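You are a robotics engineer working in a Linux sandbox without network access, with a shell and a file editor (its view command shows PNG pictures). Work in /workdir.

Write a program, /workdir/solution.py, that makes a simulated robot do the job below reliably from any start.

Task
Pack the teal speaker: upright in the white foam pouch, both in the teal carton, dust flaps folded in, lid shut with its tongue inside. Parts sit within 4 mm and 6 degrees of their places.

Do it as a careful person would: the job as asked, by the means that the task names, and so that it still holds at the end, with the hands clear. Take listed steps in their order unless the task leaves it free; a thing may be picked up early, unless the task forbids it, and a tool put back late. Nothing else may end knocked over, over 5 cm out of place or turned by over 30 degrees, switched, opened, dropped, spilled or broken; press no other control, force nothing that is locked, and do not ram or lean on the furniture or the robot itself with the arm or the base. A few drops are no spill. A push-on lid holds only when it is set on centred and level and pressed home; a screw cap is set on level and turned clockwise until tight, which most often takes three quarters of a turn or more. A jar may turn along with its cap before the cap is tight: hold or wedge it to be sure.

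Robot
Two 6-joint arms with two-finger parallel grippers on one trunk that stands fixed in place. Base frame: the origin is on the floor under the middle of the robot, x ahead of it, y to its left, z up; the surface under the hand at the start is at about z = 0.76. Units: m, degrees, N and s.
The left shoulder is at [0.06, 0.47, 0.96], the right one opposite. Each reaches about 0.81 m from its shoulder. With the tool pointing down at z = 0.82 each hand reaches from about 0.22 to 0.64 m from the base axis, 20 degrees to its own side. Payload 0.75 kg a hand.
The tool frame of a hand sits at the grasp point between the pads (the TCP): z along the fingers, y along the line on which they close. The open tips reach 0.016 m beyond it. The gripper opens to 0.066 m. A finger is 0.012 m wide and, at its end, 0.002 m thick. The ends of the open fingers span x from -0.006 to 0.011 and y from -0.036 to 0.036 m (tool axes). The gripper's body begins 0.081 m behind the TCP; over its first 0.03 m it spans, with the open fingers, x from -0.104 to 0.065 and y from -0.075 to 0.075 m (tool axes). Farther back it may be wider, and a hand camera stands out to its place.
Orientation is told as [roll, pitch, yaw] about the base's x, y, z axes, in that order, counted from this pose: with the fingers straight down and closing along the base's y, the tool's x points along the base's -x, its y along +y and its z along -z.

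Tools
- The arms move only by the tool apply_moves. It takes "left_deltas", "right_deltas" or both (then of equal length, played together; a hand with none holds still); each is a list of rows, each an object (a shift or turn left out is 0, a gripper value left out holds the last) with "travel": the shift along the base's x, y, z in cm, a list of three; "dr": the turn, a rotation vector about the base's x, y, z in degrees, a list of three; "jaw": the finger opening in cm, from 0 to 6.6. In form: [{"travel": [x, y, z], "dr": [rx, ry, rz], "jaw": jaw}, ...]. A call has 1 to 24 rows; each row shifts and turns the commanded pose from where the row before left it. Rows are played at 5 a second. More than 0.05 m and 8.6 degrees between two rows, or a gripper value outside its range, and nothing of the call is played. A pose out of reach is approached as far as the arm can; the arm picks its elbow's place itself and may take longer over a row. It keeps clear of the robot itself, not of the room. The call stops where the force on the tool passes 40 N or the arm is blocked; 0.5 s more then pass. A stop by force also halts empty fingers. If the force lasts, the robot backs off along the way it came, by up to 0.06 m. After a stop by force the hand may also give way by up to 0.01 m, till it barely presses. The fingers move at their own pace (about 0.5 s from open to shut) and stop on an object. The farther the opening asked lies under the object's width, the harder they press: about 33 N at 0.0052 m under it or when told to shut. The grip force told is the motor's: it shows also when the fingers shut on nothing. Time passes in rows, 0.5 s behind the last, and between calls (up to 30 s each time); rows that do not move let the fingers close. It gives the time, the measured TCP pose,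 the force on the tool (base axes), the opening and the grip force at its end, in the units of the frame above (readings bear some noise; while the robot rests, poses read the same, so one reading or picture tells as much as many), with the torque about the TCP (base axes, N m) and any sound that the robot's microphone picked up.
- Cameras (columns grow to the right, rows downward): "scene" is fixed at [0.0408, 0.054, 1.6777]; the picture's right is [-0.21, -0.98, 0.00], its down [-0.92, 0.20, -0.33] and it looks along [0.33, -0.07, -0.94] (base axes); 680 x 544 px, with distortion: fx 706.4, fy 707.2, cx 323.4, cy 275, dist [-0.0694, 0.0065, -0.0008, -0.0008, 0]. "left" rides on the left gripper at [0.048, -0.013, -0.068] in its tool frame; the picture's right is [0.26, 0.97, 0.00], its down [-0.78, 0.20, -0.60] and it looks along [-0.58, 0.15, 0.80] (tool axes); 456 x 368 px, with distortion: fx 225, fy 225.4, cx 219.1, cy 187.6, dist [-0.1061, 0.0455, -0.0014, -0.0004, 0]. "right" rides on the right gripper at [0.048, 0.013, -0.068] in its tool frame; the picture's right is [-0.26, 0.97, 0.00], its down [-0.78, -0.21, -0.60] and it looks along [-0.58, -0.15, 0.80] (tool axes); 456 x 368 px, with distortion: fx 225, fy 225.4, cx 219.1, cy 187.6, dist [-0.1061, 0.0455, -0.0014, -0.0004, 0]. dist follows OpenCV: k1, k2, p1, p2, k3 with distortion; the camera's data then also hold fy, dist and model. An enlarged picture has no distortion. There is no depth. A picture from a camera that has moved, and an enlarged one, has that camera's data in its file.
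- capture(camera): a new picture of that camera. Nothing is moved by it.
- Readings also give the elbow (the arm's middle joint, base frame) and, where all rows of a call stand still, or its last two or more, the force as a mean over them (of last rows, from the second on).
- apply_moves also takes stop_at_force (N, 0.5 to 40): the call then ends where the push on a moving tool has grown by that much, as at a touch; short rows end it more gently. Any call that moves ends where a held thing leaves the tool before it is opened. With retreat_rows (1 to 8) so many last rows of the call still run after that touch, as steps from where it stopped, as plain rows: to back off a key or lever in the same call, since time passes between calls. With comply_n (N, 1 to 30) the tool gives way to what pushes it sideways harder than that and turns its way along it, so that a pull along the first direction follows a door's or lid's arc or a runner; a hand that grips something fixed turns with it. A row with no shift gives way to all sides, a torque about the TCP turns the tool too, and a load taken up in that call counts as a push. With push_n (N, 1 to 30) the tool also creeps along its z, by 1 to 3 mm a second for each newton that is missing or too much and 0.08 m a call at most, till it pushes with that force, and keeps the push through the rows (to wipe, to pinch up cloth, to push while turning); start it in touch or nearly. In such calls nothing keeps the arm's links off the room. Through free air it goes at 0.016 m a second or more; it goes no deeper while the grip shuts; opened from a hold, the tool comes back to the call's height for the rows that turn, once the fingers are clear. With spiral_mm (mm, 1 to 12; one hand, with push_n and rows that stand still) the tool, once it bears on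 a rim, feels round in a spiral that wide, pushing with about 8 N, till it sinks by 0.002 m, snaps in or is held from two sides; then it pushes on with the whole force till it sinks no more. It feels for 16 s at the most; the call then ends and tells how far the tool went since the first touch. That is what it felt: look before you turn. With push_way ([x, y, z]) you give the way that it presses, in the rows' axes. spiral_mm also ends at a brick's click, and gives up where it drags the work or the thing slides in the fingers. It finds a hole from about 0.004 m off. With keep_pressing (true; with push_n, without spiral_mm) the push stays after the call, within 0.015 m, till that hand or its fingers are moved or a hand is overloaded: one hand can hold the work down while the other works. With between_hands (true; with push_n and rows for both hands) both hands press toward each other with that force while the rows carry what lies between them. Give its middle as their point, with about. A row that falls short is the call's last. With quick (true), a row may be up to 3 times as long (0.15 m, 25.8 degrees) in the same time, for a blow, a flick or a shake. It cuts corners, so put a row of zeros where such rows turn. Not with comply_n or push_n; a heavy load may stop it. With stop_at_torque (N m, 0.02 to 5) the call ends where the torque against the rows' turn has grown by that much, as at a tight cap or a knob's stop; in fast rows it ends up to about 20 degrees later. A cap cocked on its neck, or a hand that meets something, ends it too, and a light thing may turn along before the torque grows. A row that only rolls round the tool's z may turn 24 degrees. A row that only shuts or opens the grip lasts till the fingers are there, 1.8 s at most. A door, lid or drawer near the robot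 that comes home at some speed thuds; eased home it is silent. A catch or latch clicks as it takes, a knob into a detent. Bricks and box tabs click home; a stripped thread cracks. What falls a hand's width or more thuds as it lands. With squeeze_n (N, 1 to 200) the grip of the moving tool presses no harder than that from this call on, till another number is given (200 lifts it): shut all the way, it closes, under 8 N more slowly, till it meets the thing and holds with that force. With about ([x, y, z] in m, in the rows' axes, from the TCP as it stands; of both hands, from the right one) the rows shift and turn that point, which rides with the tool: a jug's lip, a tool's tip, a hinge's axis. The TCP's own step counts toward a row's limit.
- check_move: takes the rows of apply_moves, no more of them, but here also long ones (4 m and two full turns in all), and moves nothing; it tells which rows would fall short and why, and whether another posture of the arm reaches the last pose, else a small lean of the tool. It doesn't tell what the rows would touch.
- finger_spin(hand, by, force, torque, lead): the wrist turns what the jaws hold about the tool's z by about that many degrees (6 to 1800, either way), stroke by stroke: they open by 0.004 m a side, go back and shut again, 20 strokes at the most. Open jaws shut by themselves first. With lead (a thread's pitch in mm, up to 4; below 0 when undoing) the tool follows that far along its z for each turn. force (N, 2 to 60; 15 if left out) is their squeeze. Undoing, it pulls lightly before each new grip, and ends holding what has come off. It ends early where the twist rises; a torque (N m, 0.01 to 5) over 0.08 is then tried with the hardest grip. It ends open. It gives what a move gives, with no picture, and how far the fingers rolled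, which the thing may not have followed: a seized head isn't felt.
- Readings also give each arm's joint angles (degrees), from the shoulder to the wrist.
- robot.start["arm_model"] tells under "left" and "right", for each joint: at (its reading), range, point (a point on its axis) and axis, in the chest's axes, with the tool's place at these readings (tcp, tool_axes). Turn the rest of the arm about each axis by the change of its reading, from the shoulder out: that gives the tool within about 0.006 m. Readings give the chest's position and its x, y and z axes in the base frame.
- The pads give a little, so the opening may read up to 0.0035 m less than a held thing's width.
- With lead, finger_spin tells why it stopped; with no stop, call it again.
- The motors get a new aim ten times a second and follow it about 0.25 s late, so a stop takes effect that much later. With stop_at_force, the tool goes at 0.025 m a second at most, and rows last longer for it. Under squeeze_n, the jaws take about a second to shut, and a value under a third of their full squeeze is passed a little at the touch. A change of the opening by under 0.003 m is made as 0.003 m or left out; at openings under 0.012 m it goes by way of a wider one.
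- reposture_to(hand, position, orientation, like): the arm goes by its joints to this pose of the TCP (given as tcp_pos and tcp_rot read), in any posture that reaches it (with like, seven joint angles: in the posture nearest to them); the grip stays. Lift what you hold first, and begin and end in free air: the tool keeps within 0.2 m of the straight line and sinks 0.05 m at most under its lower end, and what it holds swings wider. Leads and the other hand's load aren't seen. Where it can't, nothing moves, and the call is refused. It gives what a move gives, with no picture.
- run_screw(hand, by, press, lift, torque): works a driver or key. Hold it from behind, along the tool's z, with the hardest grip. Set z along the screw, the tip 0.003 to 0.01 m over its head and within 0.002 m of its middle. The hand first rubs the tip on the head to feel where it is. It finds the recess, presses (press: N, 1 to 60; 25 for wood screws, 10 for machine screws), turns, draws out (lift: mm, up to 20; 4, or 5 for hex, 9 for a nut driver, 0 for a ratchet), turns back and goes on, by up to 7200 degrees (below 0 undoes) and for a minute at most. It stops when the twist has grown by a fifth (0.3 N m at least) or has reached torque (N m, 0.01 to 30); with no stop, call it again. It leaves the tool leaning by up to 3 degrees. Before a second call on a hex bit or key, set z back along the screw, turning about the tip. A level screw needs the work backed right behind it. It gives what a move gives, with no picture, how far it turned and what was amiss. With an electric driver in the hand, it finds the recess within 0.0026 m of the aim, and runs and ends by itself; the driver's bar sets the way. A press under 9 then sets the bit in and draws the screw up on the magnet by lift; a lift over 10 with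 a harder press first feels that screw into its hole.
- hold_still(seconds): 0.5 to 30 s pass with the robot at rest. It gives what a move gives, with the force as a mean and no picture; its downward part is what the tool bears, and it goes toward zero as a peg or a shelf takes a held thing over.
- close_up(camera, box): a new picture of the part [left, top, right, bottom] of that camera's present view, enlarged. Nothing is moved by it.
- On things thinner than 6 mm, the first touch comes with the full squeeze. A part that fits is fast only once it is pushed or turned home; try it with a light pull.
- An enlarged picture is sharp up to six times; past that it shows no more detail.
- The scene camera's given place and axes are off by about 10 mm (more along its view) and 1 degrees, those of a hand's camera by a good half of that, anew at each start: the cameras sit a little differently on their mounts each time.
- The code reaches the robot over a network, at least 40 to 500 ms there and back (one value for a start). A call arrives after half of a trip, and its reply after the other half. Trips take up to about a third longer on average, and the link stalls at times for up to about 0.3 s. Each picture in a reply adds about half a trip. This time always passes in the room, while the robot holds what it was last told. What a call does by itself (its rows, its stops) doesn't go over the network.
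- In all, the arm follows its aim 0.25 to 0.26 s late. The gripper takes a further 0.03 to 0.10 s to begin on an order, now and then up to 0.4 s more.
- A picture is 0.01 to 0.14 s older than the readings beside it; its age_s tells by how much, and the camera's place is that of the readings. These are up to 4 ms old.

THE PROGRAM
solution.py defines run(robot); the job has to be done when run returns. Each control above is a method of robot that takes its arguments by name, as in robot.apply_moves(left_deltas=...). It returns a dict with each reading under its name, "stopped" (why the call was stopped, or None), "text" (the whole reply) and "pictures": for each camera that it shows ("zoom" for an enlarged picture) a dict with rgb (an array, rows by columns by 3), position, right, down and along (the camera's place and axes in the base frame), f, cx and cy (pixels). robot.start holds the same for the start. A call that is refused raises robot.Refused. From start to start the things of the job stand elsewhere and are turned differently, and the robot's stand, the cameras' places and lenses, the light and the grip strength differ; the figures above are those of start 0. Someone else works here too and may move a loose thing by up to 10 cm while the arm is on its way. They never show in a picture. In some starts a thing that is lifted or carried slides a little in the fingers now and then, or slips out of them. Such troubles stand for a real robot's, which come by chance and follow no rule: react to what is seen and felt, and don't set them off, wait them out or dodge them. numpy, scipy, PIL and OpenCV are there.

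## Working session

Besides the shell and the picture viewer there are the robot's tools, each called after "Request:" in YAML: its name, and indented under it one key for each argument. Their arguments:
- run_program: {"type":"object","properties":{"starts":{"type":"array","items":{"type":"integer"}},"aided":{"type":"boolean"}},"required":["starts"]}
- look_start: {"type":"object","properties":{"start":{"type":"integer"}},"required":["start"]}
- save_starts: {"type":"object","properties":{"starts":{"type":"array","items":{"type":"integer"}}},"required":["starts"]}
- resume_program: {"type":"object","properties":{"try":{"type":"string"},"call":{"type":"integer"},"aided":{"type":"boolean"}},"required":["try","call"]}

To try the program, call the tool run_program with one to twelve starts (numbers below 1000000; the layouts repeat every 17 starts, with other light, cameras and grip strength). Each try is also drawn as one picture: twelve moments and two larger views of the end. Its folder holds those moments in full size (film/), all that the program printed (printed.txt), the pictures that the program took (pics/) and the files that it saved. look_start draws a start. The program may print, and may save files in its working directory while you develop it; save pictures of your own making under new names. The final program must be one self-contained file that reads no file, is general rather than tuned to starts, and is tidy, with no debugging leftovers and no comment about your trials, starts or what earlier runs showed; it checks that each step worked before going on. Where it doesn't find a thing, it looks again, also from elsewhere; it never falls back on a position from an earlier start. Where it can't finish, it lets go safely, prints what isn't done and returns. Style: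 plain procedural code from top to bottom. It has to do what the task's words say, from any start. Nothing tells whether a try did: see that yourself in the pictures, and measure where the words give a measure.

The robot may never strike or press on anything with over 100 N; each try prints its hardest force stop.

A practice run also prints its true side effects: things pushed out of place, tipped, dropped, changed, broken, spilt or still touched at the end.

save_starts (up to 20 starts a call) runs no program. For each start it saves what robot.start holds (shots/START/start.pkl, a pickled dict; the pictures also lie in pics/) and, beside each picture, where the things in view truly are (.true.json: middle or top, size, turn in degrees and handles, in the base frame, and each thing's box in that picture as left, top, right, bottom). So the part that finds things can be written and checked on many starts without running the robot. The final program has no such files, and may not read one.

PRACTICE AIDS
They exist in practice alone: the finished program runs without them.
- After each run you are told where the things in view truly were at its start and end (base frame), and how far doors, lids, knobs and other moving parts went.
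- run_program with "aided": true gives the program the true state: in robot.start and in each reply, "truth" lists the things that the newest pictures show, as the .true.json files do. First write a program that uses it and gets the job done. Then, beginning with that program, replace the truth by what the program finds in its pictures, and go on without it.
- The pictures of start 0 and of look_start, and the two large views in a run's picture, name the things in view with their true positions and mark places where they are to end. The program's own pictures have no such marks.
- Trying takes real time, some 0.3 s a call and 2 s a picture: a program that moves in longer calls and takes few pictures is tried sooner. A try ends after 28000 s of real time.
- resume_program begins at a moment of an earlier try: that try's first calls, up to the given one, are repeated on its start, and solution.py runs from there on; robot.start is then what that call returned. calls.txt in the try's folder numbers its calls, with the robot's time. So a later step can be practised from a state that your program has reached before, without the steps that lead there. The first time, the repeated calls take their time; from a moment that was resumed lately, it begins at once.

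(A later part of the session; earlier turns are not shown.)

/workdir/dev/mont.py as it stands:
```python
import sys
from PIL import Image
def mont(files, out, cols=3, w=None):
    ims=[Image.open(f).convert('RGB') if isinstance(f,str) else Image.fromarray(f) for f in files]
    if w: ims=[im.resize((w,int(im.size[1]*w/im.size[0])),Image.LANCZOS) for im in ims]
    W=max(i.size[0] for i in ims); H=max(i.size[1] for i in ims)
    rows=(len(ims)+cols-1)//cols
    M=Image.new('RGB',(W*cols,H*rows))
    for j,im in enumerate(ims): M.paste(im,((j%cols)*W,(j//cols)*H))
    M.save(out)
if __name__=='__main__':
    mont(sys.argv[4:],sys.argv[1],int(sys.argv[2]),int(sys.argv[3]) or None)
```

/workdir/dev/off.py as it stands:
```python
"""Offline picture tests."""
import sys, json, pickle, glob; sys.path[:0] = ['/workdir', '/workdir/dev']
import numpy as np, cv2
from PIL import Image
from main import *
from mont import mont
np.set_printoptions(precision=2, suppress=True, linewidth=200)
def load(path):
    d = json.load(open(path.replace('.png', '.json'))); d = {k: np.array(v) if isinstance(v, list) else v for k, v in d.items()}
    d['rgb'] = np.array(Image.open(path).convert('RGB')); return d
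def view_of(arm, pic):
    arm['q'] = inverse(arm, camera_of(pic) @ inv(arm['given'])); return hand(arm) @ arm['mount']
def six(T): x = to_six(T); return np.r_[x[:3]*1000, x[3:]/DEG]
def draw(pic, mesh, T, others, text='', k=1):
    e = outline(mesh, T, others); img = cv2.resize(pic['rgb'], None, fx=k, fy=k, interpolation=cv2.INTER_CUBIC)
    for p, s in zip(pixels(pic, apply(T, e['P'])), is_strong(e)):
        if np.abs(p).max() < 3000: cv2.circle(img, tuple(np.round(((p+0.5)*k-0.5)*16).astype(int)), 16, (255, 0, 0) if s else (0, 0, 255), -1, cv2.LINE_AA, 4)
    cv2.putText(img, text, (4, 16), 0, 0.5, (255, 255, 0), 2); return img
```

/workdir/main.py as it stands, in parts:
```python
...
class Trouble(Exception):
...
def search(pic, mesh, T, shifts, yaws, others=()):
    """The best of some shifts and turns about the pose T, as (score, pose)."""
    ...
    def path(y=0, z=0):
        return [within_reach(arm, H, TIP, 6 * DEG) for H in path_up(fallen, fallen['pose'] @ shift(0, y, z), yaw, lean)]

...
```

Request:
run_program:
  starts: [89,90,91,92,93,94]
  aided: true

```text
start 89: the program ran to its end; ended at 751 s after 325 calls; force stops 0; side effects: none; picture: runs/082_start89/film.png
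truly, at the start (base frame, m): teal carton middle [0.448, 0.146, 0.819], turned 41.0 degrees; white foam pouch middle [0.443, -0.04, 0.805], turned 119.0 degrees; teal speaker middle [0.398, -0.178, 0.808], turned 163.0 degrees; right teal dust flap middle [0.398, 0.1, 0.889], turned to 132.0 degrees (shut 0.0, open 90.0); tongue of the teal carton middle [0.5, 0.087, 0.926], turned to 100.0 degrees (shut 90.0, open 0.0); teal carton lid middle [0.487, 0.102, 0.899], turned to 140.1 degrees (shut 0.0, open 90.0); left teal dust flap middle [0.499, 0.189, 0.889], turned to 132.0 degrees (shut 0.0, open 90.0); volume knob middle [0.663, -0.087, 0.85], turned to 60.0 degrees (shut 0.0, open 120.0); power key middle [0.662, -0.114, 0.846], slid to -0.0 (shut 0.0, open 0.002); power key middle [0.657, 0.006, 0.846], slid to -0.0 (shut 0.0, open 0.002); volume knob middle [0.654, 0.033, 0.85], turned to 60.0 degrees (shut 0.0, open 120.0); carrying strap middle [0.655, -0.156, 0.809], turned to -0.0 degrees (shut 0.0, open 180.0); volume knob middle [0.665, -0.207, 0.85], turned to 60.0 degrees (shut 0.0, open 120.0); carrying strap middle [0.658, -0.036, 0.809], turned to -0.0 degrees (shut 0.0, open 180.0); portable speaker middle [0.66, -0.111, 0.802], turned -96.0 degrees; power key middle [0.667, -0.234, 0.846], slid to -0.0 (shut 0.0, open 0.002)
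truly, at the end (base frame, m): teal carton middle [0.41, 0.142, 0.819], turned 6.0 degrees; white foam pouch middle [0.411, 0.142, 0.809], turned -174.0 degrees; teal speaker middle [0.413, 0.142, 0.816], turned -174.0 degrees; check scale tare button middle [0.374, -0.485, 0.779], slid to -0.0 (shut 0.0, open 0.002); check scale middle [0.46, -0.43, 0.769], turned -90.0 degrees; right teal dust flap middle [0.343, 0.132, 0.889], turned to 132.2 degrees (shut 0.0, open 90.0); left teal dust flap middle [0.477, 0.147, 0.889], turned to 132.2 degrees (shut 0.0, open 90.0)
truly, parts that move: right teal dust flap turns from 0 (shut) to 90 (open) degrees: 132 at the start, 132 to 132.2 on the way, 132.2 at the end; tongue of the teal carton turns from 90 (shut) to 0 (open) degrees: 100 at the start, 100 to 100 on the way, 100 at the end; teal carton lid turns from 0 (shut) to 90 (open) degrees: 140.1 at the start, 140.1 to 142.8 on the way, 142.8 at the end; left teal dust flap turns from 0 (shut) to 90 (open) degrees: 132 at the start, 132 to 132.2 on the way, 132.2 at the end; volume knob turns from 0 (shut) to 120 (open) degrees: 60 at the start, 60 to 60 on the way, 60 at the end; power key slides from 0 (shut) to 2 (open) mm: -0 at the start, -0 to -0 on the way, -0 at the end; volume knob turns from 0 (shut) to 120 (open) degrees: 60 at the start, 60 to 60 on the way, 60 at the end; carrying strap turns from 0 (shut) to 180 (open) degrees: -0 at the start, -0 to -0 on the way, -0 at the end
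Going on from a new look: the speaker is not where it was seen before
DROP speaker from 150 car [448, 146, 819] 41.0 t0 pou [540, 7, 805] 157.0 t0 spe [447, -96, 786] 101.0 t90 t=118.2 real=269
Going on from a new look: dropped
Going on from a new look: the fallen speaker had to be stood up
DROP pouch from 15 car [455, 179, 819] 151.0 t0 pou [406, -74, 791] 126.0 t90 spe [397, -80, 789] 125.0 t90 t=440.2 real=990
Going on from a new look: dropped
Going on from a new look: the fallen pouch with the speaker had to be stood up
The pouch was last seen 0.6 mm from its place.
The speaker was last seen 2.1 mm from its place.
The speaker is packed and the carton is shut.
END car [410, 142, 819] 6.0 t0 pou [411, 142, 809] -174.0 t0 spe [413, 142, 816] -174.0 t0 [-2.   0.2  4.   0. ] [ 1.  -0.1  4.   0. ] t=750.4 real=1690

start 90: the program ran to its end; ended at 331 s after 186 calls; force stops 0; side effects: none; picture: runs/082_start90/film.png
truly, at the start (base frame, m): teal carton middle [0.398, 0.143, 0.819], turned 32.0 degrees; white foam pouch middle [0.481, -0.149, 0.805], turned -92.0 degrees; teal speaker middle [0.348, -0.042, 0.808], turned 95.0 degrees; left teal dust flap middle [0.456, 0.177, 0.889], turned to 132.0 degrees (shut 0.0, open 90.0); right teal dust flap middle [0.342, 0.106, 0.889], turned to 132.0 degrees (shut 0.0, open 90.0); tongue of the teal carton middle [0.44, 0.076, 0.926], turned to 100.0 degrees (shut 90.0, open 0.0); teal carton lid middle [0.429, 0.092, 0.899], turned to 140.1 degrees (shut 0.0, open 90.0); volume knob middle [0.604, 0.083, 0.85], turned to 60.0 degrees (shut 0.0, open 120.0); power key middle [0.607, 0.056, 0.846], slid to -0.0 (shut 0.0, open 0.002); power key middle [0.612, -0.064, 0.846], slid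 to -0.0 (shut 0.0, open 0.002); left dust flap middle [0.673, 0.156, 0.894], turned to 90.0 degrees (shut 0.0, open 90.0); volume knob middle [0.613, -0.037, 0.85], turned to 60.0 degrees (shut 0.0, open 120.0); volume knob middle [0.615, -0.157, 0.85], turned to 60.0 degrees (shut 0.0, open 120.0); right dust flap middle [0.671, 0.268, 0.894], turned to 90.0 degrees (shut 0.0, open 90.0); carrying strap middle [0.605, -0.106, 0.809], turned to -0.0 degrees (shut 0.0, open 180.0); portable speaker middle [0.605, 0.058, 0.802], turned -86.0 degrees
truly, at the end (base frame, m): teal carton middle [0.359, 0.138, 0.819], turned 5.0 degrees; white foam pouch middle [0.358, 0.141, 0.809], turned 5.0 degrees; teal speaker middle [0.357, 0.141, 0.816], turned -175.0 degrees; check scale tare button middle [0.324, -0.435, 0.779], slid to -0.0 (shut 0.0, open 0.002); check scale middle [0.41, -0.38, 0.769], turned -90.0 degrees; right teal dust flap middle [0.292, 0.13, 0.889], turned to 132.1 degrees (shut 0.0, open 90.0); left teal dust flap middle [0.426, 0.142, 0.889], turned to 132.1 degrees (shut 0.0, open 90.0); scrap of tape middle [0.633, 0.473, 0.76], turned -48.0 degrees
truly, parts that move: left teal dust flap turns from 0 (shut) to 90 (open) degrees: 132 at the start, 132 to 132.1 on the way, 132.1 at the end; right teal dust flap turns from 0 (shut) to 90 (open) degrees: 132 at the start, 132 to 132.1 on the way, 132.1 at the end; tongue of the teal carton turns from 90 (shut) to 0 (open) degrees: 100 at the start, 100 to 100 on the way, 100 at the end; teal carton lid turns from 0 (shut) to 90 (open) degrees: 140.1 at the start, 140.1 to 140.7 on the way, 140.7 at the end; volume knob turns from 0 (shut) to 120 (open) degrees: 60 at the start, 60 to 60 on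 the way, 60 at the end; power key slides from 0 (shut) to 2 (open) mm: -0 at the start, -0 to -0 on the way, -0 at the end; left dust flap turns from 0 (shut) to 90 (open) degrees: 90 at the start, 90 to 90 on the way, 90 at the end; volume knob turns from 0 (shut) to 120 (open) degrees: 60 at the start, 60 to 60 on the way, 60 at the end
DROP speaker from 109 car [398, 143, 819] 32.0 t0 pou [481, -149, 805] -92.0 t0 spe [404, -79, 808] 109.0 t0 t=71.3 real=156
Going on from a new look: dropped
DROP pouch from 15 car [398, 143, 819] 32.0 t0 pou [479, -154, 805] -91.0 t0 spe [479, -154, 812] 89.0 t0 t=167.6 real=391
Going on from a new look: dropped
The pouch was last seen 2.3 mm from its place.
The speaker was last seen 1.7 mm from its place.
The speaker is packed and the carton is shut.
END car [359, 138, 819] 5.0 t0 pou [358, 141, 809] 5.0 t0 spe [357, 141, 816] -175.0 t0 [-1.   0.1  4.   0. ] [-0.7  3.1  4.   0. ] t=330.8 real=780

start 91: the program ran to its end; ended at 363 s after 180 calls; force stops 0; side effects: none; picture: runs/082_start91/film.png
truly, at the start (base frame, m): teal carton middle [0.413, 0.133, 0.819], turned 36.0 degrees; white foam pouch middle [0.498, -0.176, 0.805], turned 42.0 degrees; teal speaker middle [0.349, -0.092, 0.808], turned -30.0 degrees; tongue of the teal carton middle [0.459, 0.069, 0.926], turned to 100.0 degrees (shut 90.0, open 0.0); right teal dust flap middle [0.359, 0.092, 0.889], turned to 132.0 degrees (shut 0.0, open 90.0); teal carton lid middle [0.448, 0.085, 0.899], turned to 140.1 degrees (shut 0.0, open 90.0); left teal dust flap middle [0.468, 0.171, 0.889], turned to 132.0 degrees (shut 0.0, open 90.0); volume knob middle [0.613, -0.137, 0.85], turned to 60.0 degrees (shut 0.0, open 120.0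); power key middle [0.607, -0.044, 0.846], slid to -0.0 (shut 0.0, open 0.002); power key middle [0.612, -0.164, 0.846], slid to -0.0 (shut 0.0, open 0.002); volume knob middle [0.604, -0.017, 0.85], turned to 60.0 degrees (shut 0.0, open 120.0); carrying strap middle [0.608, -0.086, 0.809], turned to -0.0 degrees (shut 0.0, open 180.0); portable speaker middle [0.61, -0.161, 0.802], turned -96.0 degrees; portable speaker middle [0.605, -0.041, 0.802], turned -86.0 degrees; carrying strap middle [0.605, -0.206, 0.809], turned to -0.0 degrees (shut 0.0, open 180.0); volume knob middle [0.615, -0.257, 0.85], turned to 60.0 degrees (shut 0.0, open 120.0)
truly, at the end (base frame, m): teal carton middle [0.359, 0.135, 0.819], turned 6.0 degrees; white foam pouch middle [0.358, 0.136, 0.809], turned -174.0 degrees; teal speaker middle [0.358, 0.137, 0.816], turned -174.0 degrees; check scale tare button middle [0.324, -0.535, 0.779], slid to -0.0 (shut 0.0, open 0.002); check scale middle [0.41, -0.48, 0.769], turned -90.0 degrees; right teal dust flap middle [0.292, 0.126, 0.889], turned to 132.0 degrees (shut 0.0, open 90.0); left teal dust flap middle [0.426, 0.14, 0.889], turned to 132.0 degrees (shut 0.0, open 90.0); power key middle [0.617, -0.284, 0.846], slid to -0.0 (shut 0.0, open 0.002); volume knob middle [0.615, -0.257, 0.85], turned to 60.0 degrees (shut 0.0, open 120.0)
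truly, parts that move: tongue of the teal carton turns from 90 (shut) to 0 (open) degrees: 100 at the start, 100 to 100 on the way, 100 at the end; right teal dust flap turns from 0 (shut) to 90 (open) degrees: 132 at the start, 132 to 132 on the way, 132 at the end; teal carton lid turns from 0 (shut) to 90 (open) degrees: 140.1 at the start, 140.1 to 140.9 on the way, 140.9 at the end; left teal dust flap turns from 0 (shut) to 90 (open) degrees: 132 at the start, 132 to 132 on the way, 132 at the end; volume knob turns from 0 (shut) to 120 (open) degrees: 60 at the start, 60 to 60 on the way, 60 at the end; power key slides from 0 (shut) to 2 (open) mm: -0 at the start, -0 to -0 on the way, -0 at the end; volume knob turns from 0 (shut) to 120 (open) degrees: 60 at the start, 60 to 60 on the way, 60 at the end; carrying strap turns from 0 (shut) to 180 (open) degrees: -0 at the start, -0 to -0 on the way, -0 at the end
DROP speaker from 135 car [413, 133, 819] 36.0 t0 pou [498, -176, 805] 42.0 t0 spe [379, -211, 786] -20.0 t90 t=68.1 real=156
Going on from a new look: dropped
Going on from a new look: the fallen speaker had to be stood up
DROP pouch from 19 car [413, 133, 819] 36.0 t0 pou [311, -48, 805] 89.0 t0 spe [311, -49, 812] 89.0 t0 t=224.9 real=512
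Going on from a new look: dropped
The pouch was last seen 0.8 mm from its place.
The speaker was last seen 0.9 mm from its place.
The speaker is packed and the carton is shut.
END car [359, 135, 819] 6.0 t0 pou [358, 136, 809] -174.0 t0 spe [358, 137, 816] -174.0 t0 [-0.1 -1.   4.   0. ] [-0.9  1.1  4.   0. ] t=362.7 real=846

start 92: the program ran to its end; ended at 350 s after 192 calls; force stops 0; side effects: none; picture: runs/082_start92/film.png
truly, at the start (base frame, m): teal carton middle [0.346, 0.106, 0.819], turned -17.0 degrees; white foam pouch middle [0.45, -0.015, 0.805], turned 85.0 degrees; teal speaker middle [0.278, -0.084, 0.808], turned 126.0 degrees; right teal dust flap middle [0.281, 0.125, 0.889], turned to 132.0 degrees (shut 0.0, open 90.0); tongue of the teal carton middle [0.322, 0.031, 0.926], turned to 100.0 degrees (shut 90.0, open 0.0); teal carton lid middle [0.328, 0.05, 0.899], turned to 140.1 degrees (shut 0.0, open 90.0); left teal dust flap middle [0.41, 0.084, 0.889], turned to 132.0 degrees (shut 0.0, open 90.0); volume knob middle [0.554, -0.017, 0.85], turned to 60.0 degrees (shut 0.0, open 120.0); right dust flap middle [0.621, 0.168, 0.894], turned to 90.0 degrees (shut 0.0, open 90.0); left dust flap middle [0.623, 0.056, 0.894], turned to 90.0 degrees (shut 0.0, open 90.0); power key middle [0.557, -0.044, 0.846], slid to -0.0 (shut 0.0, open 0.002); tuck flap middle [0.653, 0.113, 0.952], turned to 12.0 degrees (shut 90.0, open 0.0); carton lid middle [0.655, 0.113, 0.911], turned to 90.0 degrees (shut 0.0, open 90.0); portable speaker middle [0.555, -0.041, 0.802], turned -86.0 degrees; speaker carton middle [0.621, 0.112, 0.819], turned 91.0 degrees; volume knob middle [0.563, -0.137, 0.85], turned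 to 60.0 degrees (shut 0.0, open 120.0)
truly, at the end (base frame, m): teal carton middle [0.347, 0.133, 0.819], turned 6.0 degrees; white foam pouch middle [0.348, 0.133, 0.809], turned -174.0 degrees; teal speaker middle [0.35, 0.133, 0.816], turned -174.0 degrees; check scale tare button middle [0.274, -0.535, 0.779], slid to -0.0 (shut 0.0, open 0.002); check scale middle [0.36, -0.48, 0.769], turned -90.0 degrees; volume knob middle [0.565, -0.257, 0.85], turned to 60.0 degrees (shut 0.0, open 120.0); right teal dust flap middle [0.28, 0.124, 0.889], turned to 132.0 degrees (shut 0.0, open 90.0); left teal dust flap middle [0.414, 0.139, 0.889], turned to 132.0 degrees (shut 0.0, open 90.0); scrap of tape middle [0.583, 0.373, 0.76], turned -48.0 degrees
truly, parts that move: right teal dust flap turns from 0 (shut) to 90 (open) degrees: 132 at the start, 132 to 132 on the way, 132 at the end; tongue of the teal carton turns from 90 (shut) to 0 (open) degrees: 100 at the start, 100 to 100 on the way, 100 at the end; teal carton lid turns from 0 (shut) to 90 (open) degrees: 140.1 at the start, 140.1 to 140.9 on the way, 140.9 at the end; left teal dust flap turns from 0 (shut) to 90 (open) degrees: 132 at the start, 132 to 132 on the way, 132 at the end; volume knob turns from 0 (shut) to 120 (open) degrees: 60 at the start, 60 to 60 on the way, 60 at the end; right dust flap turns from 0 (shut) to 90 (open) degrees: 90 at the start, 90 to 90 on the way, 90 at the end; left dust flap turns from 0 (shut) to 90 (open) degrees: 90 at the start, 90 to 90 on the way, 90 at the end; power key slides from 0 (shut) to 2 (open) mm: -0 at the start, -0 to -0 on the way, -0 at the end
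DROP speaker from 177 car [346, 106, 819] -17.0 t0 pou [450, -15, 805] 85.0 t0 spe [322, -70, 808] 93.0 t0 t=72.4 real=166
Going on from a new look: dropped
Going on from a new look: the right arm was stopped: stopped in row 5 (right hand): the held thing left the tool; the commanded pose is now the measured one
The pouch was last seen 0.9 mm from its place.
The speaker was last seen 1.7 mm from its place.
The speaker is packed and the carton is shut.
END car [347, 133, 819] 6.0 t0 pou [348, 133, 809] -174.0 t0 spe [350, 133, 816] -174.0 t0 [-2.   0.2  4.   0. ] [ 1.  -0.1  4.   0. ] t=350.3 real=840

start 93: the program ran to its end; ended at 440 s after 231 calls; force stops 0; side effects: none; picture: runs/082_start93/film.png
truly, at the start (base frame, m): teal carton middle [0.42, 0.173, 0.819], turned -47.0 degrees; white foam pouch middle [0.443, -0.155, 0.805], turned -137.0 degrees; teal speaker middle [0.395, -0.016, 0.808], turned -81.0 degrees; tongue of the teal carton middle [0.362, 0.119, 0.926], turned to 100.0 degrees (shut 90.0, open 0.0); teal carton lid middle [0.376, 0.133, 0.899], turned to 140.1 degrees (shut 0.0, open 90.0); right teal dust flap middle [0.373, 0.221, 0.889], turned to 132.0 degrees (shut 0.0, open 90.0); left teal dust flap middle [0.464, 0.122, 0.889], turned to 132.0 degrees (shut 0.0, open 90.0); power key middle [0.562, -0.114, 0.846], slid to -0.0 (shut 0.0, open 0.002); volume knob middle [0.563, -0.087, 0.85], turned to 60.0 degrees (shut 0.0, open 120.0); volume knob middle [0.565, -0.207, 0.85], turned to 60.0 degrees (shut 0.0, open 120.0); carrying strap middle [0.555, -0.156, 0.809], turned to -0.0 degrees (shut 0.0, open 180.0); power key middle [0.567, -0.234, 0.846], slid to -0.0 (shut 0.0, open 0.002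); portable speaker middle [0.56, -0.111, 0.802], turned -96.0 degrees; power key middle [0.557, 0.006, 0.846], slid to -0.0 (shut 0.0, open 0.002); carrying strap middle [0.558, -0.036, 0.809], turned to -0.0 degrees (shut 0.0, open 180.0); volume knob middle [0.554, 0.033, 0.85], turned to 60.0 degrees (shut 0.0, open 120.0)
truly, at the end (base frame, m): teal carton middle [0.352, 0.132, 0.819], turned 5.0 degrees; white foam pouch middle [0.352, 0.132, 0.809], turned 6.0 degrees; teal speaker middle [0.351, 0.132, 0.816], turned 6.0 degrees; check scale tare button middle [0.274, -0.485, 0.779], slid to -0.0 (shut 0.0, open 0.002); check scale middle [0.36, -0.43, 0.769], turned -90.0 degrees; right teal dust flap middle [0.285, 0.124, 0.889], turned to 132.1 degrees (shut 0.0, open 90.0); scrap of tape middle [0.583, 0.423, 0.76], turned -48.0 degrees; left teal dust flap middle [0.42, 0.136, 0.889], turned to 132.2 degrees (shut 0.0, open 90.0); power key middle [0.567, -0.234, 0.846], slid to -0.0 (shut 0.0, open 0.002); volume knob middle [0.565, -0.207, 0.85], turned to 60.0 degrees (shut 0.0, open 120.0)
truly, parts that move: tongue of the teal carton turns from 90 (shut) to 0 (open) degrees: 100 at the start, 100 to 100.1 on the way, 100.1 at the end; teal carton lid turns from 0 (shut) to 90 (open) degrees: 140.1 at the start, 140.1 to 140.9 on the way, 140.9 at the end; right teal dust flap turns from 0 (shut) to 90 (open) degrees: 132 at the start, 132 to 132.1 on the way, 132.1 at the end; left teal dust flap turns from 0 (shut) to 90 (open) degrees: 132 at the start, 132 to 132.2 on the way, 132.2 at the end; power key slides from 0 (shut) to 2 (open) mm: -0 at the start, -0 to -0 on the way, -0 at the end; volume knob turns from 0 (shut) to 120 (open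) degrees: 60 at the start, 60 to 60 on the way, 60 at the end; volume knob turns from 0 (shut) to 120 (open) degrees: 60 at the start, 60 to 60 on the way, 60 at the end; carrying strap turns from 0 (shut) to 180 (open) degrees: -0 at the start, -0 to -0 on the way, -0 at the end
Going on from a new look: the carton is not in sight
DROP speaker from 135 car [420, 173, 819] -47.0 t0 pou [455, -172, 805] -130.0 t0 spe [396, -91, 808] -90.0 t0 t=154.2 real=374
Going on from a new look: dropped
DROP pouch from 54 car [352, 132, 819] 5.0 t0 pou [257, -55, 805] -90.0 t0 spe [257, -54, 812] -90.0 t0 t=317.7 real=779
Going on from a new look: dropped
Going on from a new look: the left arm was stopped: stopped in row 7 (left hand): the held thing left the tool; the commanded pose is now the measured one
The pouch was last seen 0.6 mm from its place.
The speaker was last seen 1.1 mm from its place.
The speaker is packed and the carton is shut.
END car [352, 132, 819] 5.0 t0 pou [352, 132, 809] 6.0 t0 spe [351, 132, 816] 6.0 t0 [-1.   0.1  4.   0. ] [0. 0. 4. 1.] t=439.8 real=1039

start 94: the program ran to its end; ended at 301 s after 176 calls; force stops 0; side effects: none; picture: runs/082_start94/film.png
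truly, at the start (base frame, m): teal carton middle [0.438, 0.075, 0.819], turned 129.0 degrees; white foam pouch middle [0.405, -0.138, 0.805], turned 91.0 degrees; teal speaker middle [0.296, -0.077, 0.808], turned -166.0 degrees; volume knob middle [0.565, -0.257, 0.85], turned to 60.0 degrees (shut 0.0, open 120.0); power key middle [0.562, -0.164, 0.846], slid to -0.0 (shut 0.0, open 0.002); volume knob middle [0.563, -0.137, 0.85], turned to 60.0 degrees (shut 0.0, open 120.0); power key middle [0.567, -0.284, 0.846], slid to -0.0 (shut 0.0, open 0.002); carrying strap middle [0.555, -0.206, 0.809], turned to -0.0 degrees (shut 0.0, open 180.0); right teal dust flap middle [0.482, 0.024, 0.889], turned to 132.0 degrees (shut 0.0, open 90.0); portable speaker middle [0.56, -0.161, 0.802], turned -96.0 degrees; portable speaker middle [0.565, -0.281, 0.802], turned -87.0 degrees; power key middle [0.557, -0.044, 0.846], slid to -0.0 (shut 0.0, open 0.002); carrying strap middle [0.558, -0.086, 0.809], turned to -0.0 degrees (shut 0.0, open 180.0); volume knob middle [0.554, -0.017, 0.85], turned to 60.0 degrees (shut 0.0, open 120.0); portable speaker middle [0.555, -0.041, 0.802], turned -86.0 degrees; teal carton lid middle [0.485, 0.112, 0.899], turned to 140.1 degrees (shut 0.0, open 90.0)
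truly, at the end (base frame, m): teal carton middle [0.334, 0.126, 0.819], turned 4.0 degrees; white foam pouch middle [0.334, 0.126, 0.809], turned -177.0 degrees; teal speaker middle [0.334, 0.127, 0.816], turned 3.0 degrees; check scale tare button middle [0.274, -0.535, 0.779], slid to -0.0 (shut 0.0, open 0.002); check scale middle [0.36, -0.48, 0.769], turned -90.0 degrees; carrying strap middle [0.567, -0.326, 0.809], turned to -0.0 degrees (shut 0.0, open 180.0); power key middle [0.567, -0.284, 0.846], slid to -0.0 (shut 0.0, open 0.002); right teal dust flap middle [0.266, 0.12, 0.889], turned to 132.0 degrees (shut 0.0, open 90.0); volume knob middle [0.565, -0.257, 0.85], turned to 60.0 degrees (shut 0.0, open 120.0); left teal dust flap middle [0.401, 0.128, 0.889], turned to 132.0 degrees (shut 0.0, open 90.0); portable speaker middle [0.565, -0.281, 0.802], turned -87.0 degrees; scrap of tape middle [0.583, 0.373, 0.76], turned -48.0 degrees
truly, parts that move: volume knob turns from 0 (shut) to 120 (open) degrees: 60 at the start, 60 to 60 on the way, 60 at the end; power key slides from 0 (shut) to 2 (open) mm: -0 at the start, -0 to -0 on the way, -0 at the end; volume knob turns from 0 (shut) to 120 (open) degrees: 60 at the start, 60 to 60 on the way, 60 at the end; carrying strap turns from 0 (shut) to 180 (open) degrees: -0 at the start, -0 to -0 on the way, -0 at the end; right teal dust flap turns from 0 (shut) to 90 (open) degrees: 132 at the start, 132 to 132 on the way, 132 at the end; carrying strap turns from 0 (shut) to 180 (open) degrees: -0 at the start, -0 to -0 on the way, -0 at the end; volume knob turns from 0 (shut) to 120 (open) degrees: 60 at the start, 60 to 60 on the way, 60 at the end; teal carton lid turns from 0 (shut) to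 90 (open) degrees: 140.1 at the start, 140.1 to 140.4 on the way, 140.4 at the end
DROP speaker from 150 car [438, 75, 819] 129.0 t0 pou [405, -138, 805] 91.0 t0 spe [289, -136, 808] -89.0 t0 t=63.9 real=147
Going on from a new look: dropped
DROP pouch from 32 car [334, 126, 819] 4.0 t0 pou [258, -52, 805] 90.0 t0 spe [259, -52, 812] -90.0 t0 t=219.5 real=507
Going on from a new look: dropped
The pouch was last seen 0.4 mm from its place.
The speaker was last seen 1.0 mm from its place.
The speaker is packed and the carton is shut.
END car [334, 126, 819] 4.0 t0 pou [334, 126, 809] -177.0 t0 spe [334, 127, 816] 3.0 t0 [-0.1 -1.   4.   0. ] [ 0.  0.  4. -1.] t=300.5 real=718
```

```bash
cd /workdir; head -30 runs/082_start93/dbg.txt | cut -c1-200; ls runs/082_start93/pics | head -20
```

```text
[5] bench carton fit 7 None car [420, 173, 819] -47.0 t0
[7] bench carton fit 15 None car [420, 173, 819] -47.0 t0
[10] bench carton fit 23 None car [420, 173, 819] -47.0 t0
[13] bench carton fit 31 None car [420, 173, 819] -47.0 t0
[16] bench carton fit 39 None car [420, 173, 819] -47.0 t0
[17] FAIL take_stock the carton is not in sight fit 39 0.11
[20] bench carton fit 47 None car [420, 173, 819] -47.0 t0
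[22] bench carton fit 55 None car [420, 173, 819] -47.0 t0
[25] bench carton fit 63 (array([421., 171., -48.]), np.float64(0.77)) car [420, 173, 819] -47.0 t0
[26] bench pouch fit 71 (array([ 453., -169.,   43.]), np.float64(0.99)) pou [443, -155, 805] -137.0 t0
[26] bench speaker fit 73 (array([405., -28., -81.]), np.float64(0.93)) spe [395, -16, 808] -81.0 t0
[27] fingers r q0.96 [ 3.99  0.25 13.87]
[29] fingers r q1.00 [ 4.01  0.2  13.98]
[30] look r pouch fit 76 q1.00 change [-2.4 19.2 -0.6 -5.3] tilt [-0. -0.] vs truth [-4.7 -2.1 -0.6]
[32] fingers r q0.98 [ 3.97  0.19 14.08]
[33] look r pouch fit 78 q1.00 change [-1.7  5.2  0.4  3.7] tilt [-0.1  0.1] vs truth [-9.3  0.9 -0.2]
[35] fingers r q1.00 [ 3.96  0.19 14.12]
[36] look r pouch fit 80 q1.00 change [ 0.1 -0.2  0.   1.6] tilt [-0.1 -0.2] vs truth [-9.1  0.9 -0.2]
[38] look r pouch fit 81 q1.00 change [-0.4  1.1 -0.2  0.5] tilt [-0.1 -0. ] vs truth [-10.1   1.4  -0.4]
[40] look r pouch fit 82 q0.99 change [ 0.1  0.2 -0.   0.1] tilt [-0.3  0.1] vs truth [-10.2   1.5  -0.4]
[40] READY r offset [ 0.   0.1  0.   0.5  2.9 -5.8] trim [-0.  -0.5 -0.2 -0.4  0.6 -0.1] 5
[40] area [ 218. -231.  491.  272.] error [-20.44  15.94]
[40] CK stock car [420, 173, 819] -47.0 t0 f+ 132.0 f- 132.0 lid 140.1 pou [443, -155, 805] -137.0 t0 spe [395, -16, 808] -81.0 t0 tongue 100.0 t=135.8 real=329
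[40] == move speaker right pitch 10 pouch t=135.8 real=329
[42] look r pouch fit 83 q1.00 change [0.  0.1 0.1 0.1] tilt [-0.2 -0. ] vs truth [-10.2   1.6  -0.3]
[44] look r speaker fit 84 q0.99 change [ 1.6 -0.3 -0.3  0.8] tilt [ 0. -0.] vs truth [-10.4   2.2  -0.3]
[46] look r speaker fit 85 q0.96 change [-0.5 -0.5 -0.3 -0.1] tilt [-0.  0.] vs truth [-10.9   2.6  -0.6]
[47]   settle [-0.4  0.8  0.5] turn [-0.  -0.3  0.1] elbow 64
[48]   lower True [-0.3 -0.7 -0.6]
[49]   lower True [-0.9 -1.4 -3.3]
000_left.json
000_left.png
000_right.json
000_right.png
000_scene.json
000_scene.png
006_scene.json
006_scene.png
009_left.json
009_left.png
013_left.json
013_left.png
017_right.json
017_right.png
021_right.json
021_right.png
026_scene.json
026_scene.png
029_left.json
029_left.png
```

```bash
cd /workdir; python3 dev/mont.py /tmp/m.png 4 400 runs/082_start93/fit_00[0-7].jpg runs/082_start93/fit_008.jpg runs/082_start93/fit_016.jpg runs/082_start93/fit_056.jpg runs/082_start93/fit_057.jpg; cat dev/find_test.py; ls shots | tr '\n' ' '
```

```text
import sys, json, pickle, time; sys.path[:0] = ['/workdir', '/workdir/dev']
from off import *
N = {'teal carton': 'carton', 'white foam pouch': 'pouch', 'teal speaker': 'speaker'}
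import main as m
_fit = m.fit; Q = []
def fit(*a, **k):
    r = _fit(*a, **k); Q.append(r); return r
m.fit = fit
for s in range(int(sys.argv[1]), int(sys.argv[2])):
    pic = pickle.load(open(f'/workdir/shots/{s}/start.pkl', 'rb'))['pictures']['scene']; things = {n: new_thing(n) for n in BUILD}; o = ''; t0 = time.time()
    for t in json.load(open(f'/workdir/shots/{s}/pics/000_scene.true.json'))['things']:
        if t['name'] in N:
            Q.clear(); P = m.find_on_bench(pic, camera_of(pic), things[N[t['name']]])
            near = [norm((camera_of(pic) @ T)[:2, 3]-t['centre'][:2]) < 0.06 for T, f, q in Q]
            o += f" | {N[t['name']][:3]} {max([r[2] for r, k in zip(Q, near) if k], default=0):.2f}/{max([r[2] for r, k in zip(Q, near) if not k], default=0):.2f} " + ('NONE' if P is None else f"{(yaw_of(P)/DEG-t['yaw']+180) % 360-180:.0f}")
    print(s, o, f'{time.time()-t0:.1f}s')
0 1 10 11 12 13 14 15 16 17 18 19 2 20 21 22 23 24 25 26 27 28 29 3 30 31 32 33 4 5 6 7 8 9 
```

View /tmp/m.png

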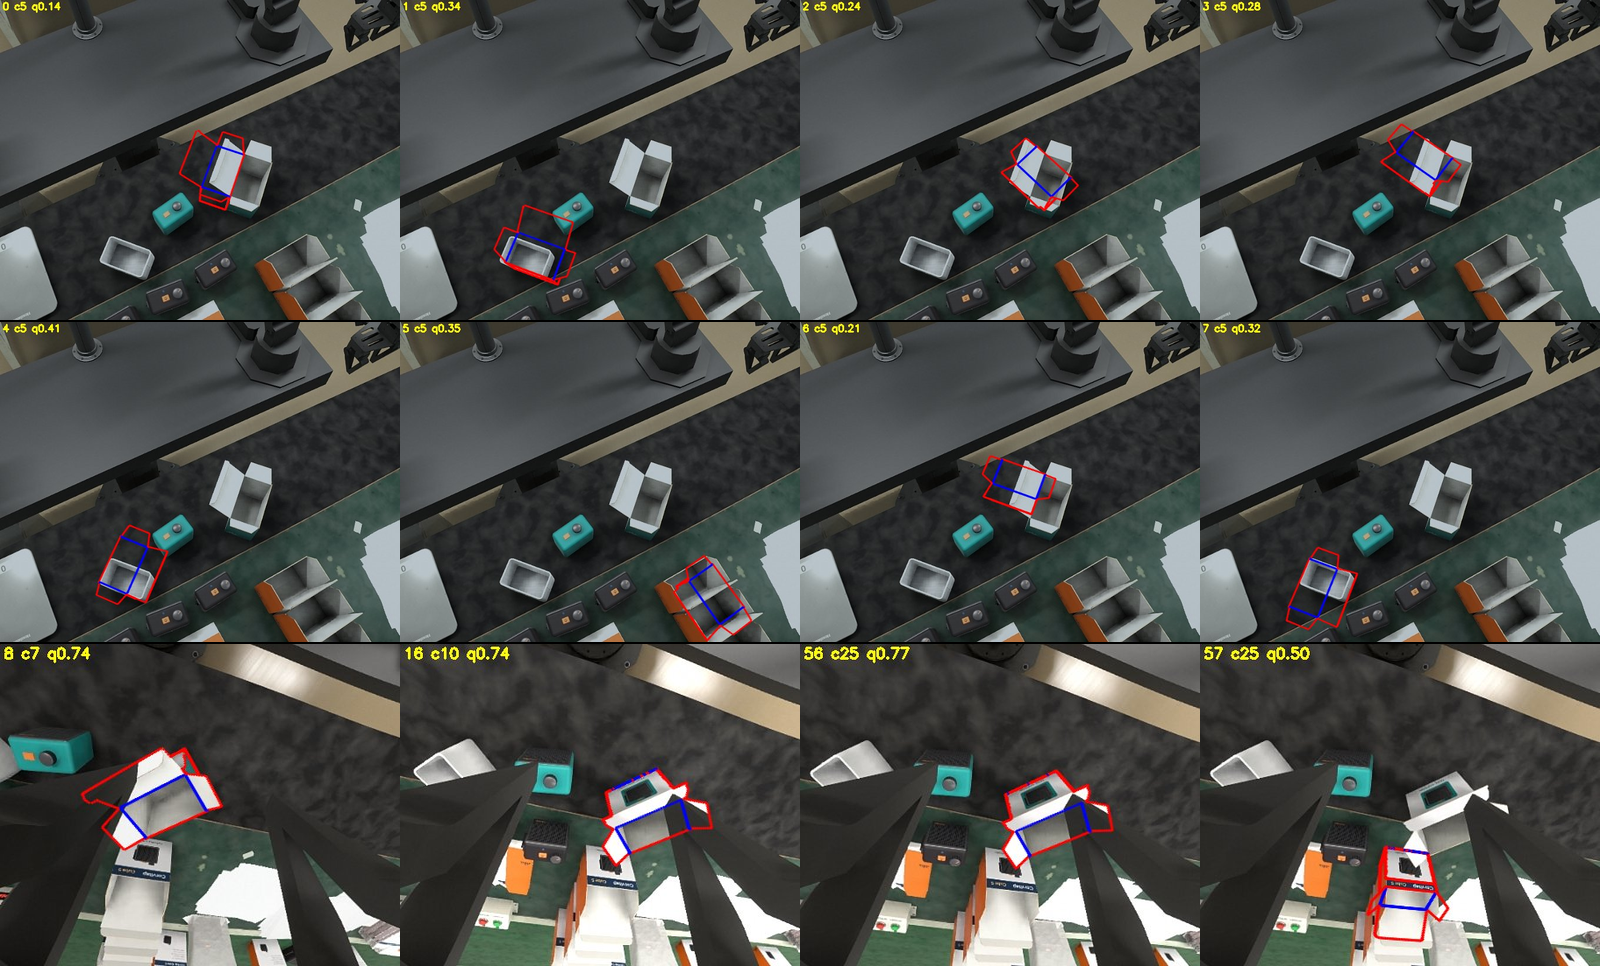

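```bash
cd /workdir; cat dev/off.py; python3 - <<'EOF'
import sys; sys.path[:0]=['/workdir','/workdir/dev']
from off import *
import glob, json
from PIL import Image
def load(f):
    d=json.load(open(f[:-4]+'.json')); d['rgb']=np.array(Image.open(f).convert('RGB')); return d
d=json.load(open('runs/082_start93/pics/006_scene.json')); print({k:(v if not isinstance(v,(list,dict)) or len(str(v))<80 else '...') for k,v in d.items()})
# white level of the first scene picture over all runs
import re
seen={}
for f in sorted(glob.glob('runs/*/pics/000_scene.png')):
    s=int(re.search(r'start(\d+)',f).group(1))
    if s in seen: continue
    a=np.array(Image.open(f).convert('RGB')).min(2)/255
    seen[s]=np.percentile(a,[50,99]).round(2)
print(sorted((v[1],v[0],s) for s,v in seen.items())[:25]); print(len(seen))
EOF
```

```text
"""Offline picture tests."""
import sys, json, pickle, glob; sys.path[:0] = ['/workdir', '/workdir/dev']
import numpy as np, cv2
from PIL import Image
from main import *
from mont import mont
np.set_printoptions(precision=2, suppress=True, linewidth=200)
def load(path):
    d = json.load(open(path.replace('.png', '.json'))); d = {k: np.array(v) if isinstance(v, list) else v for k, v in d.items()}
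    d['rgb'] = np.array(Image.open(path).convert('RGB')); return d
def view_of(arm, pic):
    arm['q'] = inverse(arm, camera_of(pic) @ inv(arm['given'])); return hand(arm) @ arm['mount']
def six(T): x = to_six(T); return np.r_[x[:3]*1000, x[3:]/DEG]
def draw(pic, mesh, T, others, text='', k=1):
    e = outline(mesh, T, others); img = cv2.resize(pic['rgb'], None, fx=k, fy=k, interpolation=cv2.INTER_CUBIC)
    for p, s in zip(pixels(pic, apply(T, e['P'])), is_strong(e)):
        if np.abs(p).max() < 3000: cv2.circle(img, tuple(np.round(((p+0.5)*k-0.5)*16).astype(int)), 16, (255, 0, 0) if s else (0, 0, 255), -1, cv2.LINE_AA, 4)
    cv2.putText(img, text, (4, 16), 0, 0.5, (255, 255, 0), 2); return img
{'position': [0.6074, -0.0855, 1.6695], 'right': [0.4568, 0.8896, 0.0], 'down': [0.8271, -0.4247, -0.3681], 'along': [-0.3274, 0.1681, -0.9298], 'f': 613.3, 'cx': 323.4, 'cy': 275.0, 'fy': 613.9, 'dist': [-0.0694, 0.0065, -0.0008, -0.0008, 0], 'model': 'radial', 'age_s': 0.025}
[(np.float64(0.72), np.float64(0.23), 93), (np.float64(0.84), np.float64(0.26), 80), (np.float64(0.86), np.float64(0.29), 94), (np.float64(0.91), np.float64(0.3), 1017), (np.float64(0.91), np.float64(0.36), 1020), (np.float64(0.92), np.float64(0.32), 88), (np.float64(0.93), np.float64(0.32), 1019), (np.float64(0.94), np.float64(0.42), 1010), (np.float64(0.95), np.float64(0.28), 85), (np.float64(0.95), np.float64(0.29), 1018), (np.float64(0.95), np.float64(0.36), 77), (np.float64(0.95), np.float64(0.36), 1015), (np.float64(0.97), np.float64(0.3), 89), (np.float64(0.97), np.float64(0.32), 1012), (np.float64(0.97), np.float64(0.34), 87), (np.float64(0.97), np.float64(0.36), 1021), (np.float64(0.98), np.float64(0.42), 3), (np.float64(0.98), np.float64(0.45), 82), (np.float64(0.99), np.float64(0.33), 78), (np.float64(0.99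), np.float64(0.35), 79), (np.float64(1.0), np.float64(0.26), 84), (np.float64(1.0), np.float64(0.27), 83), (np.float64(1.0), np.float64(0.28), 73), (np.float64(1.0), np.float64(0.29), 74), (np.float64(1.0), np.float64(0.3), 91)]
35
```

Request:
save_starts:
  starts: [93,200,201,202,203,204,205,206,207,208,209,210,211,212,213,214,215,216,217,218]

```text
shots/93: start.pkl, pics/000_scene.true.json, pics/000_right.true.json, pics/000_left.true.json
shots/200: start.pkl, pics/000_scene.true.json, pics/000_right.true.json, pics/000_left.true.json
shots/201: start.pkl, pics/000_scene.true.json, pics/000_right.true.json, pics/000_left.true.json
shots/202: start.pkl, pics/000_scene.true.json, pics/000_right.true.json, pics/000_left.true.json
shots/203: start.pkl, pics/000_scene.true.json, pics/000_right.true.json, pics/000_left.true.json
shots/204: start.pkl, pics/000_scene.true.json, pics/000_right.true.json, pics/000_left.true.json
shots/205: start.pkl, pics/000_scene.true.json, pics/000_right.true.json, pics/000_left.true.json
shots/206: start.pkl, pics/000_scene.true.json, pics/000_right.true.json, pics/000_left.true.json
shots/207: start.pkl, pics/000_scene.true.json, pics/000_right.true.json, pics/000_left.true.json
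shots/208: start.pkl, pics/000_scene.true.json, pics/000_right.true.json, pics/000_left.true.json
shots/209: start.pkl, pics/000_scene.true.json, pics/000_right.true.json, pics/000_left.true.json
shots/210: start.pkl, pics/000_scene.true.json, pics/000_right.true.json, pics/000_left.true.json
shots/211: start.pkl, pics/000_scene.true.json, pics/000_right.true.json, pics/000_left.true.json
shots/212: start.pkl, pics/000_scene.true.json, pics/000_right.true.json, pics/000_left.true.json
shots/213: start.pkl, pics/000_scene.true.json, pics/000_right.true.json, pics/000_left.true.json
shots/214: start.pkl, pics/000_scene.true.json, pics/000_right.true.json, pics/000_left.true.json
shots/215: start.pkl, pics/000_scene.true.json, pics/000_right.true.json, pics/000_left.true.json
shots/216: start.pkl, pics/000_scene.true.json, pics/000_right.true.json, pics/000_left.true.json
shots/217: start.pkl, pics/000_scene.true.json, pics/000_right.true.json, pics/000_left.true.json
shots/218: start.pkl, pics/000_scene.true.json, pics/000_right.true.json, pics/000_left.true.json
```

Request:
save_starts:
  starts: [219,220,221,222,223,224,225,226,227,228,229,230,231,232,233,234,235,236,237,238]

```text
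shots/219: start.pkl, pics/000_scene.true.json, pics/000_right.true.json, pics/000_left.true.json
shots/220: start.pkl, pics/000_scene.true.json, pics/000_right.true.json, pics/000_left.true.json
shots/221: start.pkl, pics/000_scene.true.json, pics/000_right.true.json, pics/000_left.true.json
shots/222: start.pkl, pics/000_scene.true.json, pics/000_right.true.json, pics/000_left.true.json
shots/223: start.pkl, pics/000_scene.true.json, pics/000_right.true.json, pics/000_left.true.json
shots/224: start.pkl, pics/000_scene.true.json, pics/000_right.true.json, pics/000_left.true.json
shots/225: start.pkl, pics/000_scene.true.json, pics/000_right.true.json, pics/000_left.true.json
shots/226: start.pkl, pics/000_scene.true.json, pics/000_right.true.json, pics/000_left.true.json
shots/227: start.pkl, pics/000_scene.true.json, pics/000_right.true.json, pics/000_left.true.json
shots/228: start.pkl, pics/000_scene.true.json, pics/000_right.true.json, pics/000_left.true.json
shots/229: start.pkl, pics/000_scene.true.json, pics/000_right.true.json, pics/000_left.true.json
shots/230: start.pkl, pics/000_scene.true.json, pics/000_right.true.json, pics/000_left.true.json
shots/231: start.pkl, pics/000_scene.true.json, pics/000_right.true.json, pics/000_left.true.json
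shots/232: start.pkl, pics/000_scene.true.json, pics/000_right.true.json, pics/000_left.true.json
shots/233: start.pkl, pics/000_scene.true.json, pics/000_right.true.json, pics/000_left.true.json
shots/234: start.pkl, pics/000_scene.true.json, pics/000_right.true.json, pics/000_left.true.json
shots/235: start.pkl, pics/000_scene.true.json, pics/000_right.true.json, pics/000_left.true.json
shots/236: start.pkl, pics/000_scene.true.json, pics/000_right.true.json, pics/000_left.true.json
shots/237: start.pkl, pics/000_scene.true.json, pics/000_right.true.json, pics/000_left.true.json
shots/238: start.pkl, pics/000_scene.true.json, pics/000_right.true.json, pics/000_left.true.json
```

Request:
save_starts:
  starts: [239,240,241,242,243,244,245,246,247,248,249,250,251,252,253,254,255,256,257,258]

```text
shots/239: start.pkl, pics/000_scene.true.json, pics/000_right.true.json, pics/000_left.true.json
shots/240: start.pkl, pics/000_scene.true.json, pics/000_right.true.json, pics/000_left.true.json
shots/241: start.pkl, pics/000_scene.true.json, pics/000_right.true.json, pics/000_left.true.json
shots/242: start.pkl, pics/000_scene.true.json, pics/000_right.true.json, pics/000_left.true.json
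shots/243: start.pkl, pics/000_scene.true.json, pics/000_right.true.json, pics/000_left.true.json
shots/244: start.pkl, pics/000_scene.true.json, pics/000_right.true.json, pics/000_left.true.json
shots/245: start.pkl, pics/000_scene.true.json, pics/000_right.true.json, pics/000_left.true.json
shots/246: start.pkl, pics/000_scene.true.json, pics/000_right.true.json, pics/000_left.true.json
shots/247: start.pkl, pics/000_scene.true.json, pics/000_right.true.json, pics/000_left.true.json
shots/248: start.pkl, pics/000_scene.true.json, pics/000_right.true.json, pics/000_left.true.json
shots/249: start.pkl, pics/000_scene.true.json, pics/000_right.true.json, pics/000_left.true.json
shots/250: start.pkl, pics/000_scene.true.json, pics/000_right.true.json, pics/000_left.true.json
shots/251: start.pkl, pics/000_scene.true.json, pics/000_right.true.json, pics/000_left.true.json
shots/252: start.pkl, pics/000_scene.true.json, pics/000_right.true.json, pics/000_left.true.json
shots/253: start.pkl, pics/000_scene.true.json, pics/000_right.true.json, pics/000_left.true.json
shots/254: start.pkl, pics/000_scene.true.json, pics/000_right.true.json, pics/000_left.true.json
shots/255: start.pkl, pics/000_scene.true.json, pics/000_right.true.json, pics/000_left.true.json
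shots/256: start.pkl, pics/000_scene.true.json, pics/000_right.true.json, pics/000_left.true.json
shots/257: start.pkl, pics/000_scene.true.json, pics/000_right.true.json, pics/000_left.true.json
shots/258: start.pkl, pics/000_scene.true.json, pics/000_right.true.json, pics/000_left.true.json
```

Request:
save_starts:
  starts: [259,260,261,262,263,264,265,266,267,268,269,270,271,272,273,274,275,276,277,278]

```text
shots/259: start.pkl, pics/000_scene.true.json, pics/000_right.true.json, pics/000_left.true.json
shots/260: start.pkl, pics/000_scene.true.json, pics/000_right.true.json, pics/000_left.true.json
shots/261: start.pkl, pics/000_scene.true.json, pics/000_right.true.json, pics/000_left.true.json
shots/262: start.pkl, pics/000_scene.true.json, pics/000_right.true.json, pics/000_left.true.json
shots/263: start.pkl, pics/000_scene.true.json, pics/000_right.true.json, pics/000_left.true.json
shots/264: start.pkl, pics/000_scene.true.json, pics/000_right.true.json, pics/000_left.true.json
shots/265: start.pkl, pics/000_scene.true.json, pics/000_right.true.json, pics/000_left.true.json
shots/266: start.pkl, pics/000_scene.true.json, pics/000_right.true.json, pics/000_left.true.json
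shots/267: start.pkl, pics/000_scene.true.json, pics/000_right.true.json, pics/000_left.true.json
shots/268: start.pkl, pics/000_scene.true.json, pics/000_right.true.json, pics/000_left.true.json
shots/269: start.pkl, pics/000_scene.true.json, pics/000_right.true.json, pics/000_left.true.json
shots/270: start.pkl, pics/000_scene.true.json, pics/000_right.true.json, pics/000_left.true.json
shots/271: start.pkl, pics/000_scene.true.json, pics/000_right.true.json, pics/000_left.true.json
shots/272: start.pkl, pics/000_scene.true.json, pics/000_right.true.json, pics/000_left.true.json
shots/273: start.pkl, pics/000_scene.true.json, pics/000_right.true.json, pics/000_left.true.json
shots/274: start.pkl, pics/000_scene.true.json, pics/000_right.true.json, pics/000_left.true.json
shots/275: start.pkl, pics/000_scene.true.json, pics/000_right.true.json, pics/000_left.true.json
shots/276: start.pkl, pics/000_scene.true.json, pics/000_right.true.json, pics/000_left.true.json
shots/277: start.pkl, pics/000_scene.true.json, pics/000_right.true.json, pics/000_left.true.json
shots/278: start.pkl, pics/000_scene.true.json, pics/000_right.true.json, pics/000_left.true.json
```

```bash
cd /workdir; python3 - <<'EOF'
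import sys; sys.path[:0]=['/workdir','/workdir/dev']
from off import *
import os
rows=[]
for s in sorted(map(int,os.listdir('shots'))):
    st=pickle.load(open(f'shots/{s}/start.pkl','rb'))
    lv=[np.percentile(st['pictures'][c]['rgb'].min(2)/255,99.5) for c in ('scene','left','right')]
    med=[np.median(st['pictures'][c]['rgb'].mean(2)/255) for c in ('scene','left','right')]
    rows.append((s,*lv,*med))
R=np.array(rows)
for k,c in enumerate(('scene','left','right')):
    o=np.argsort(R[:,1+k])[:12]; print(c,[(int(R[i,0]),round(R[i,1+k],2),round(R[i,4+k],2)) for i in o])
    print(' median pcts',np.percentile(R[:,4+k],[0,5,50,95,100]))
EOF
```

```text
scene [(228, np.float64(0.6), np.float64(0.25)), (93, np.float64(0.72), np.float64(0.26)), (208, np.float64(0.85), np.float64(0.31)), (0, np.float64(0.87), np.float64(0.3)), (10, np.float64(0.87), np.float64(0.4)), (18, np.float64(0.87), np.float64(0.36)), (223, np.float64(0.88), np.float64(0.3)), (207, np.float64(0.89), np.float64(0.32)), (256, np.float64(0.89), np.float64(0.36)), (218, np.float64(0.9), np.float64(0.35)), (230, np.float64(0.9), np.float64(0.31)), (260, np.float64(0.91), np.float64(0.29))]
 median pcts [0.25 0.3  0.36 0.43 0.44]
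left [(278, np.float64(0.78), np.float64(0.15)), (9, np.float64(0.84), np.float64(0.16)), (33, np.float64(0.85), np.float64(0.17)), (14, np.float64(0.88), np.float64(0.18)), (241, np.float64(0.88), np.float64(0.16)), (28, np.float64(0.89), np.float64(0.19)), (210, np.float64(0.9), np.float64(0.18)), (255, np.float64(0.9), np.float64(0.18)), (229, np.float64(0.9), np.float64(0.17)), (202, np.float64(0.91), np.float64(0.18)), (206, np.float64(0.91), np.float64(0.2)), (2, np.float64(0.91), np.float64(0.2))]
 median pcts [0.15 0.17 0.21 0.25 0.3 ]
right [(230, np.float64(0.8), np.float64(0.18)), (11, np.float64(0.84), np.float64(0.17)), (231, np.float64(0.84), np.float64(0.39)), (211, np.float64(0.84), np.float64(0.18)), (209, np.float64(0.86), np.float64(0.35)), (202, np.float64(0.87), np.float64(0.24)), (227, np.float64(0.87), np.float64(0.18)), (271, np.float64(0.87), np.float64(0.2)), (247, np.float64(0.87), np.float64(0.18)), (249, np.float64(0.88), np.float64(0.19)), (233, np.float64(0.88), np.float64(0.2)), (215, np.float64(0.88), np.float64(0.2))]
 median pcts [0.17 0.19 0.24 0.36 0.44]
```

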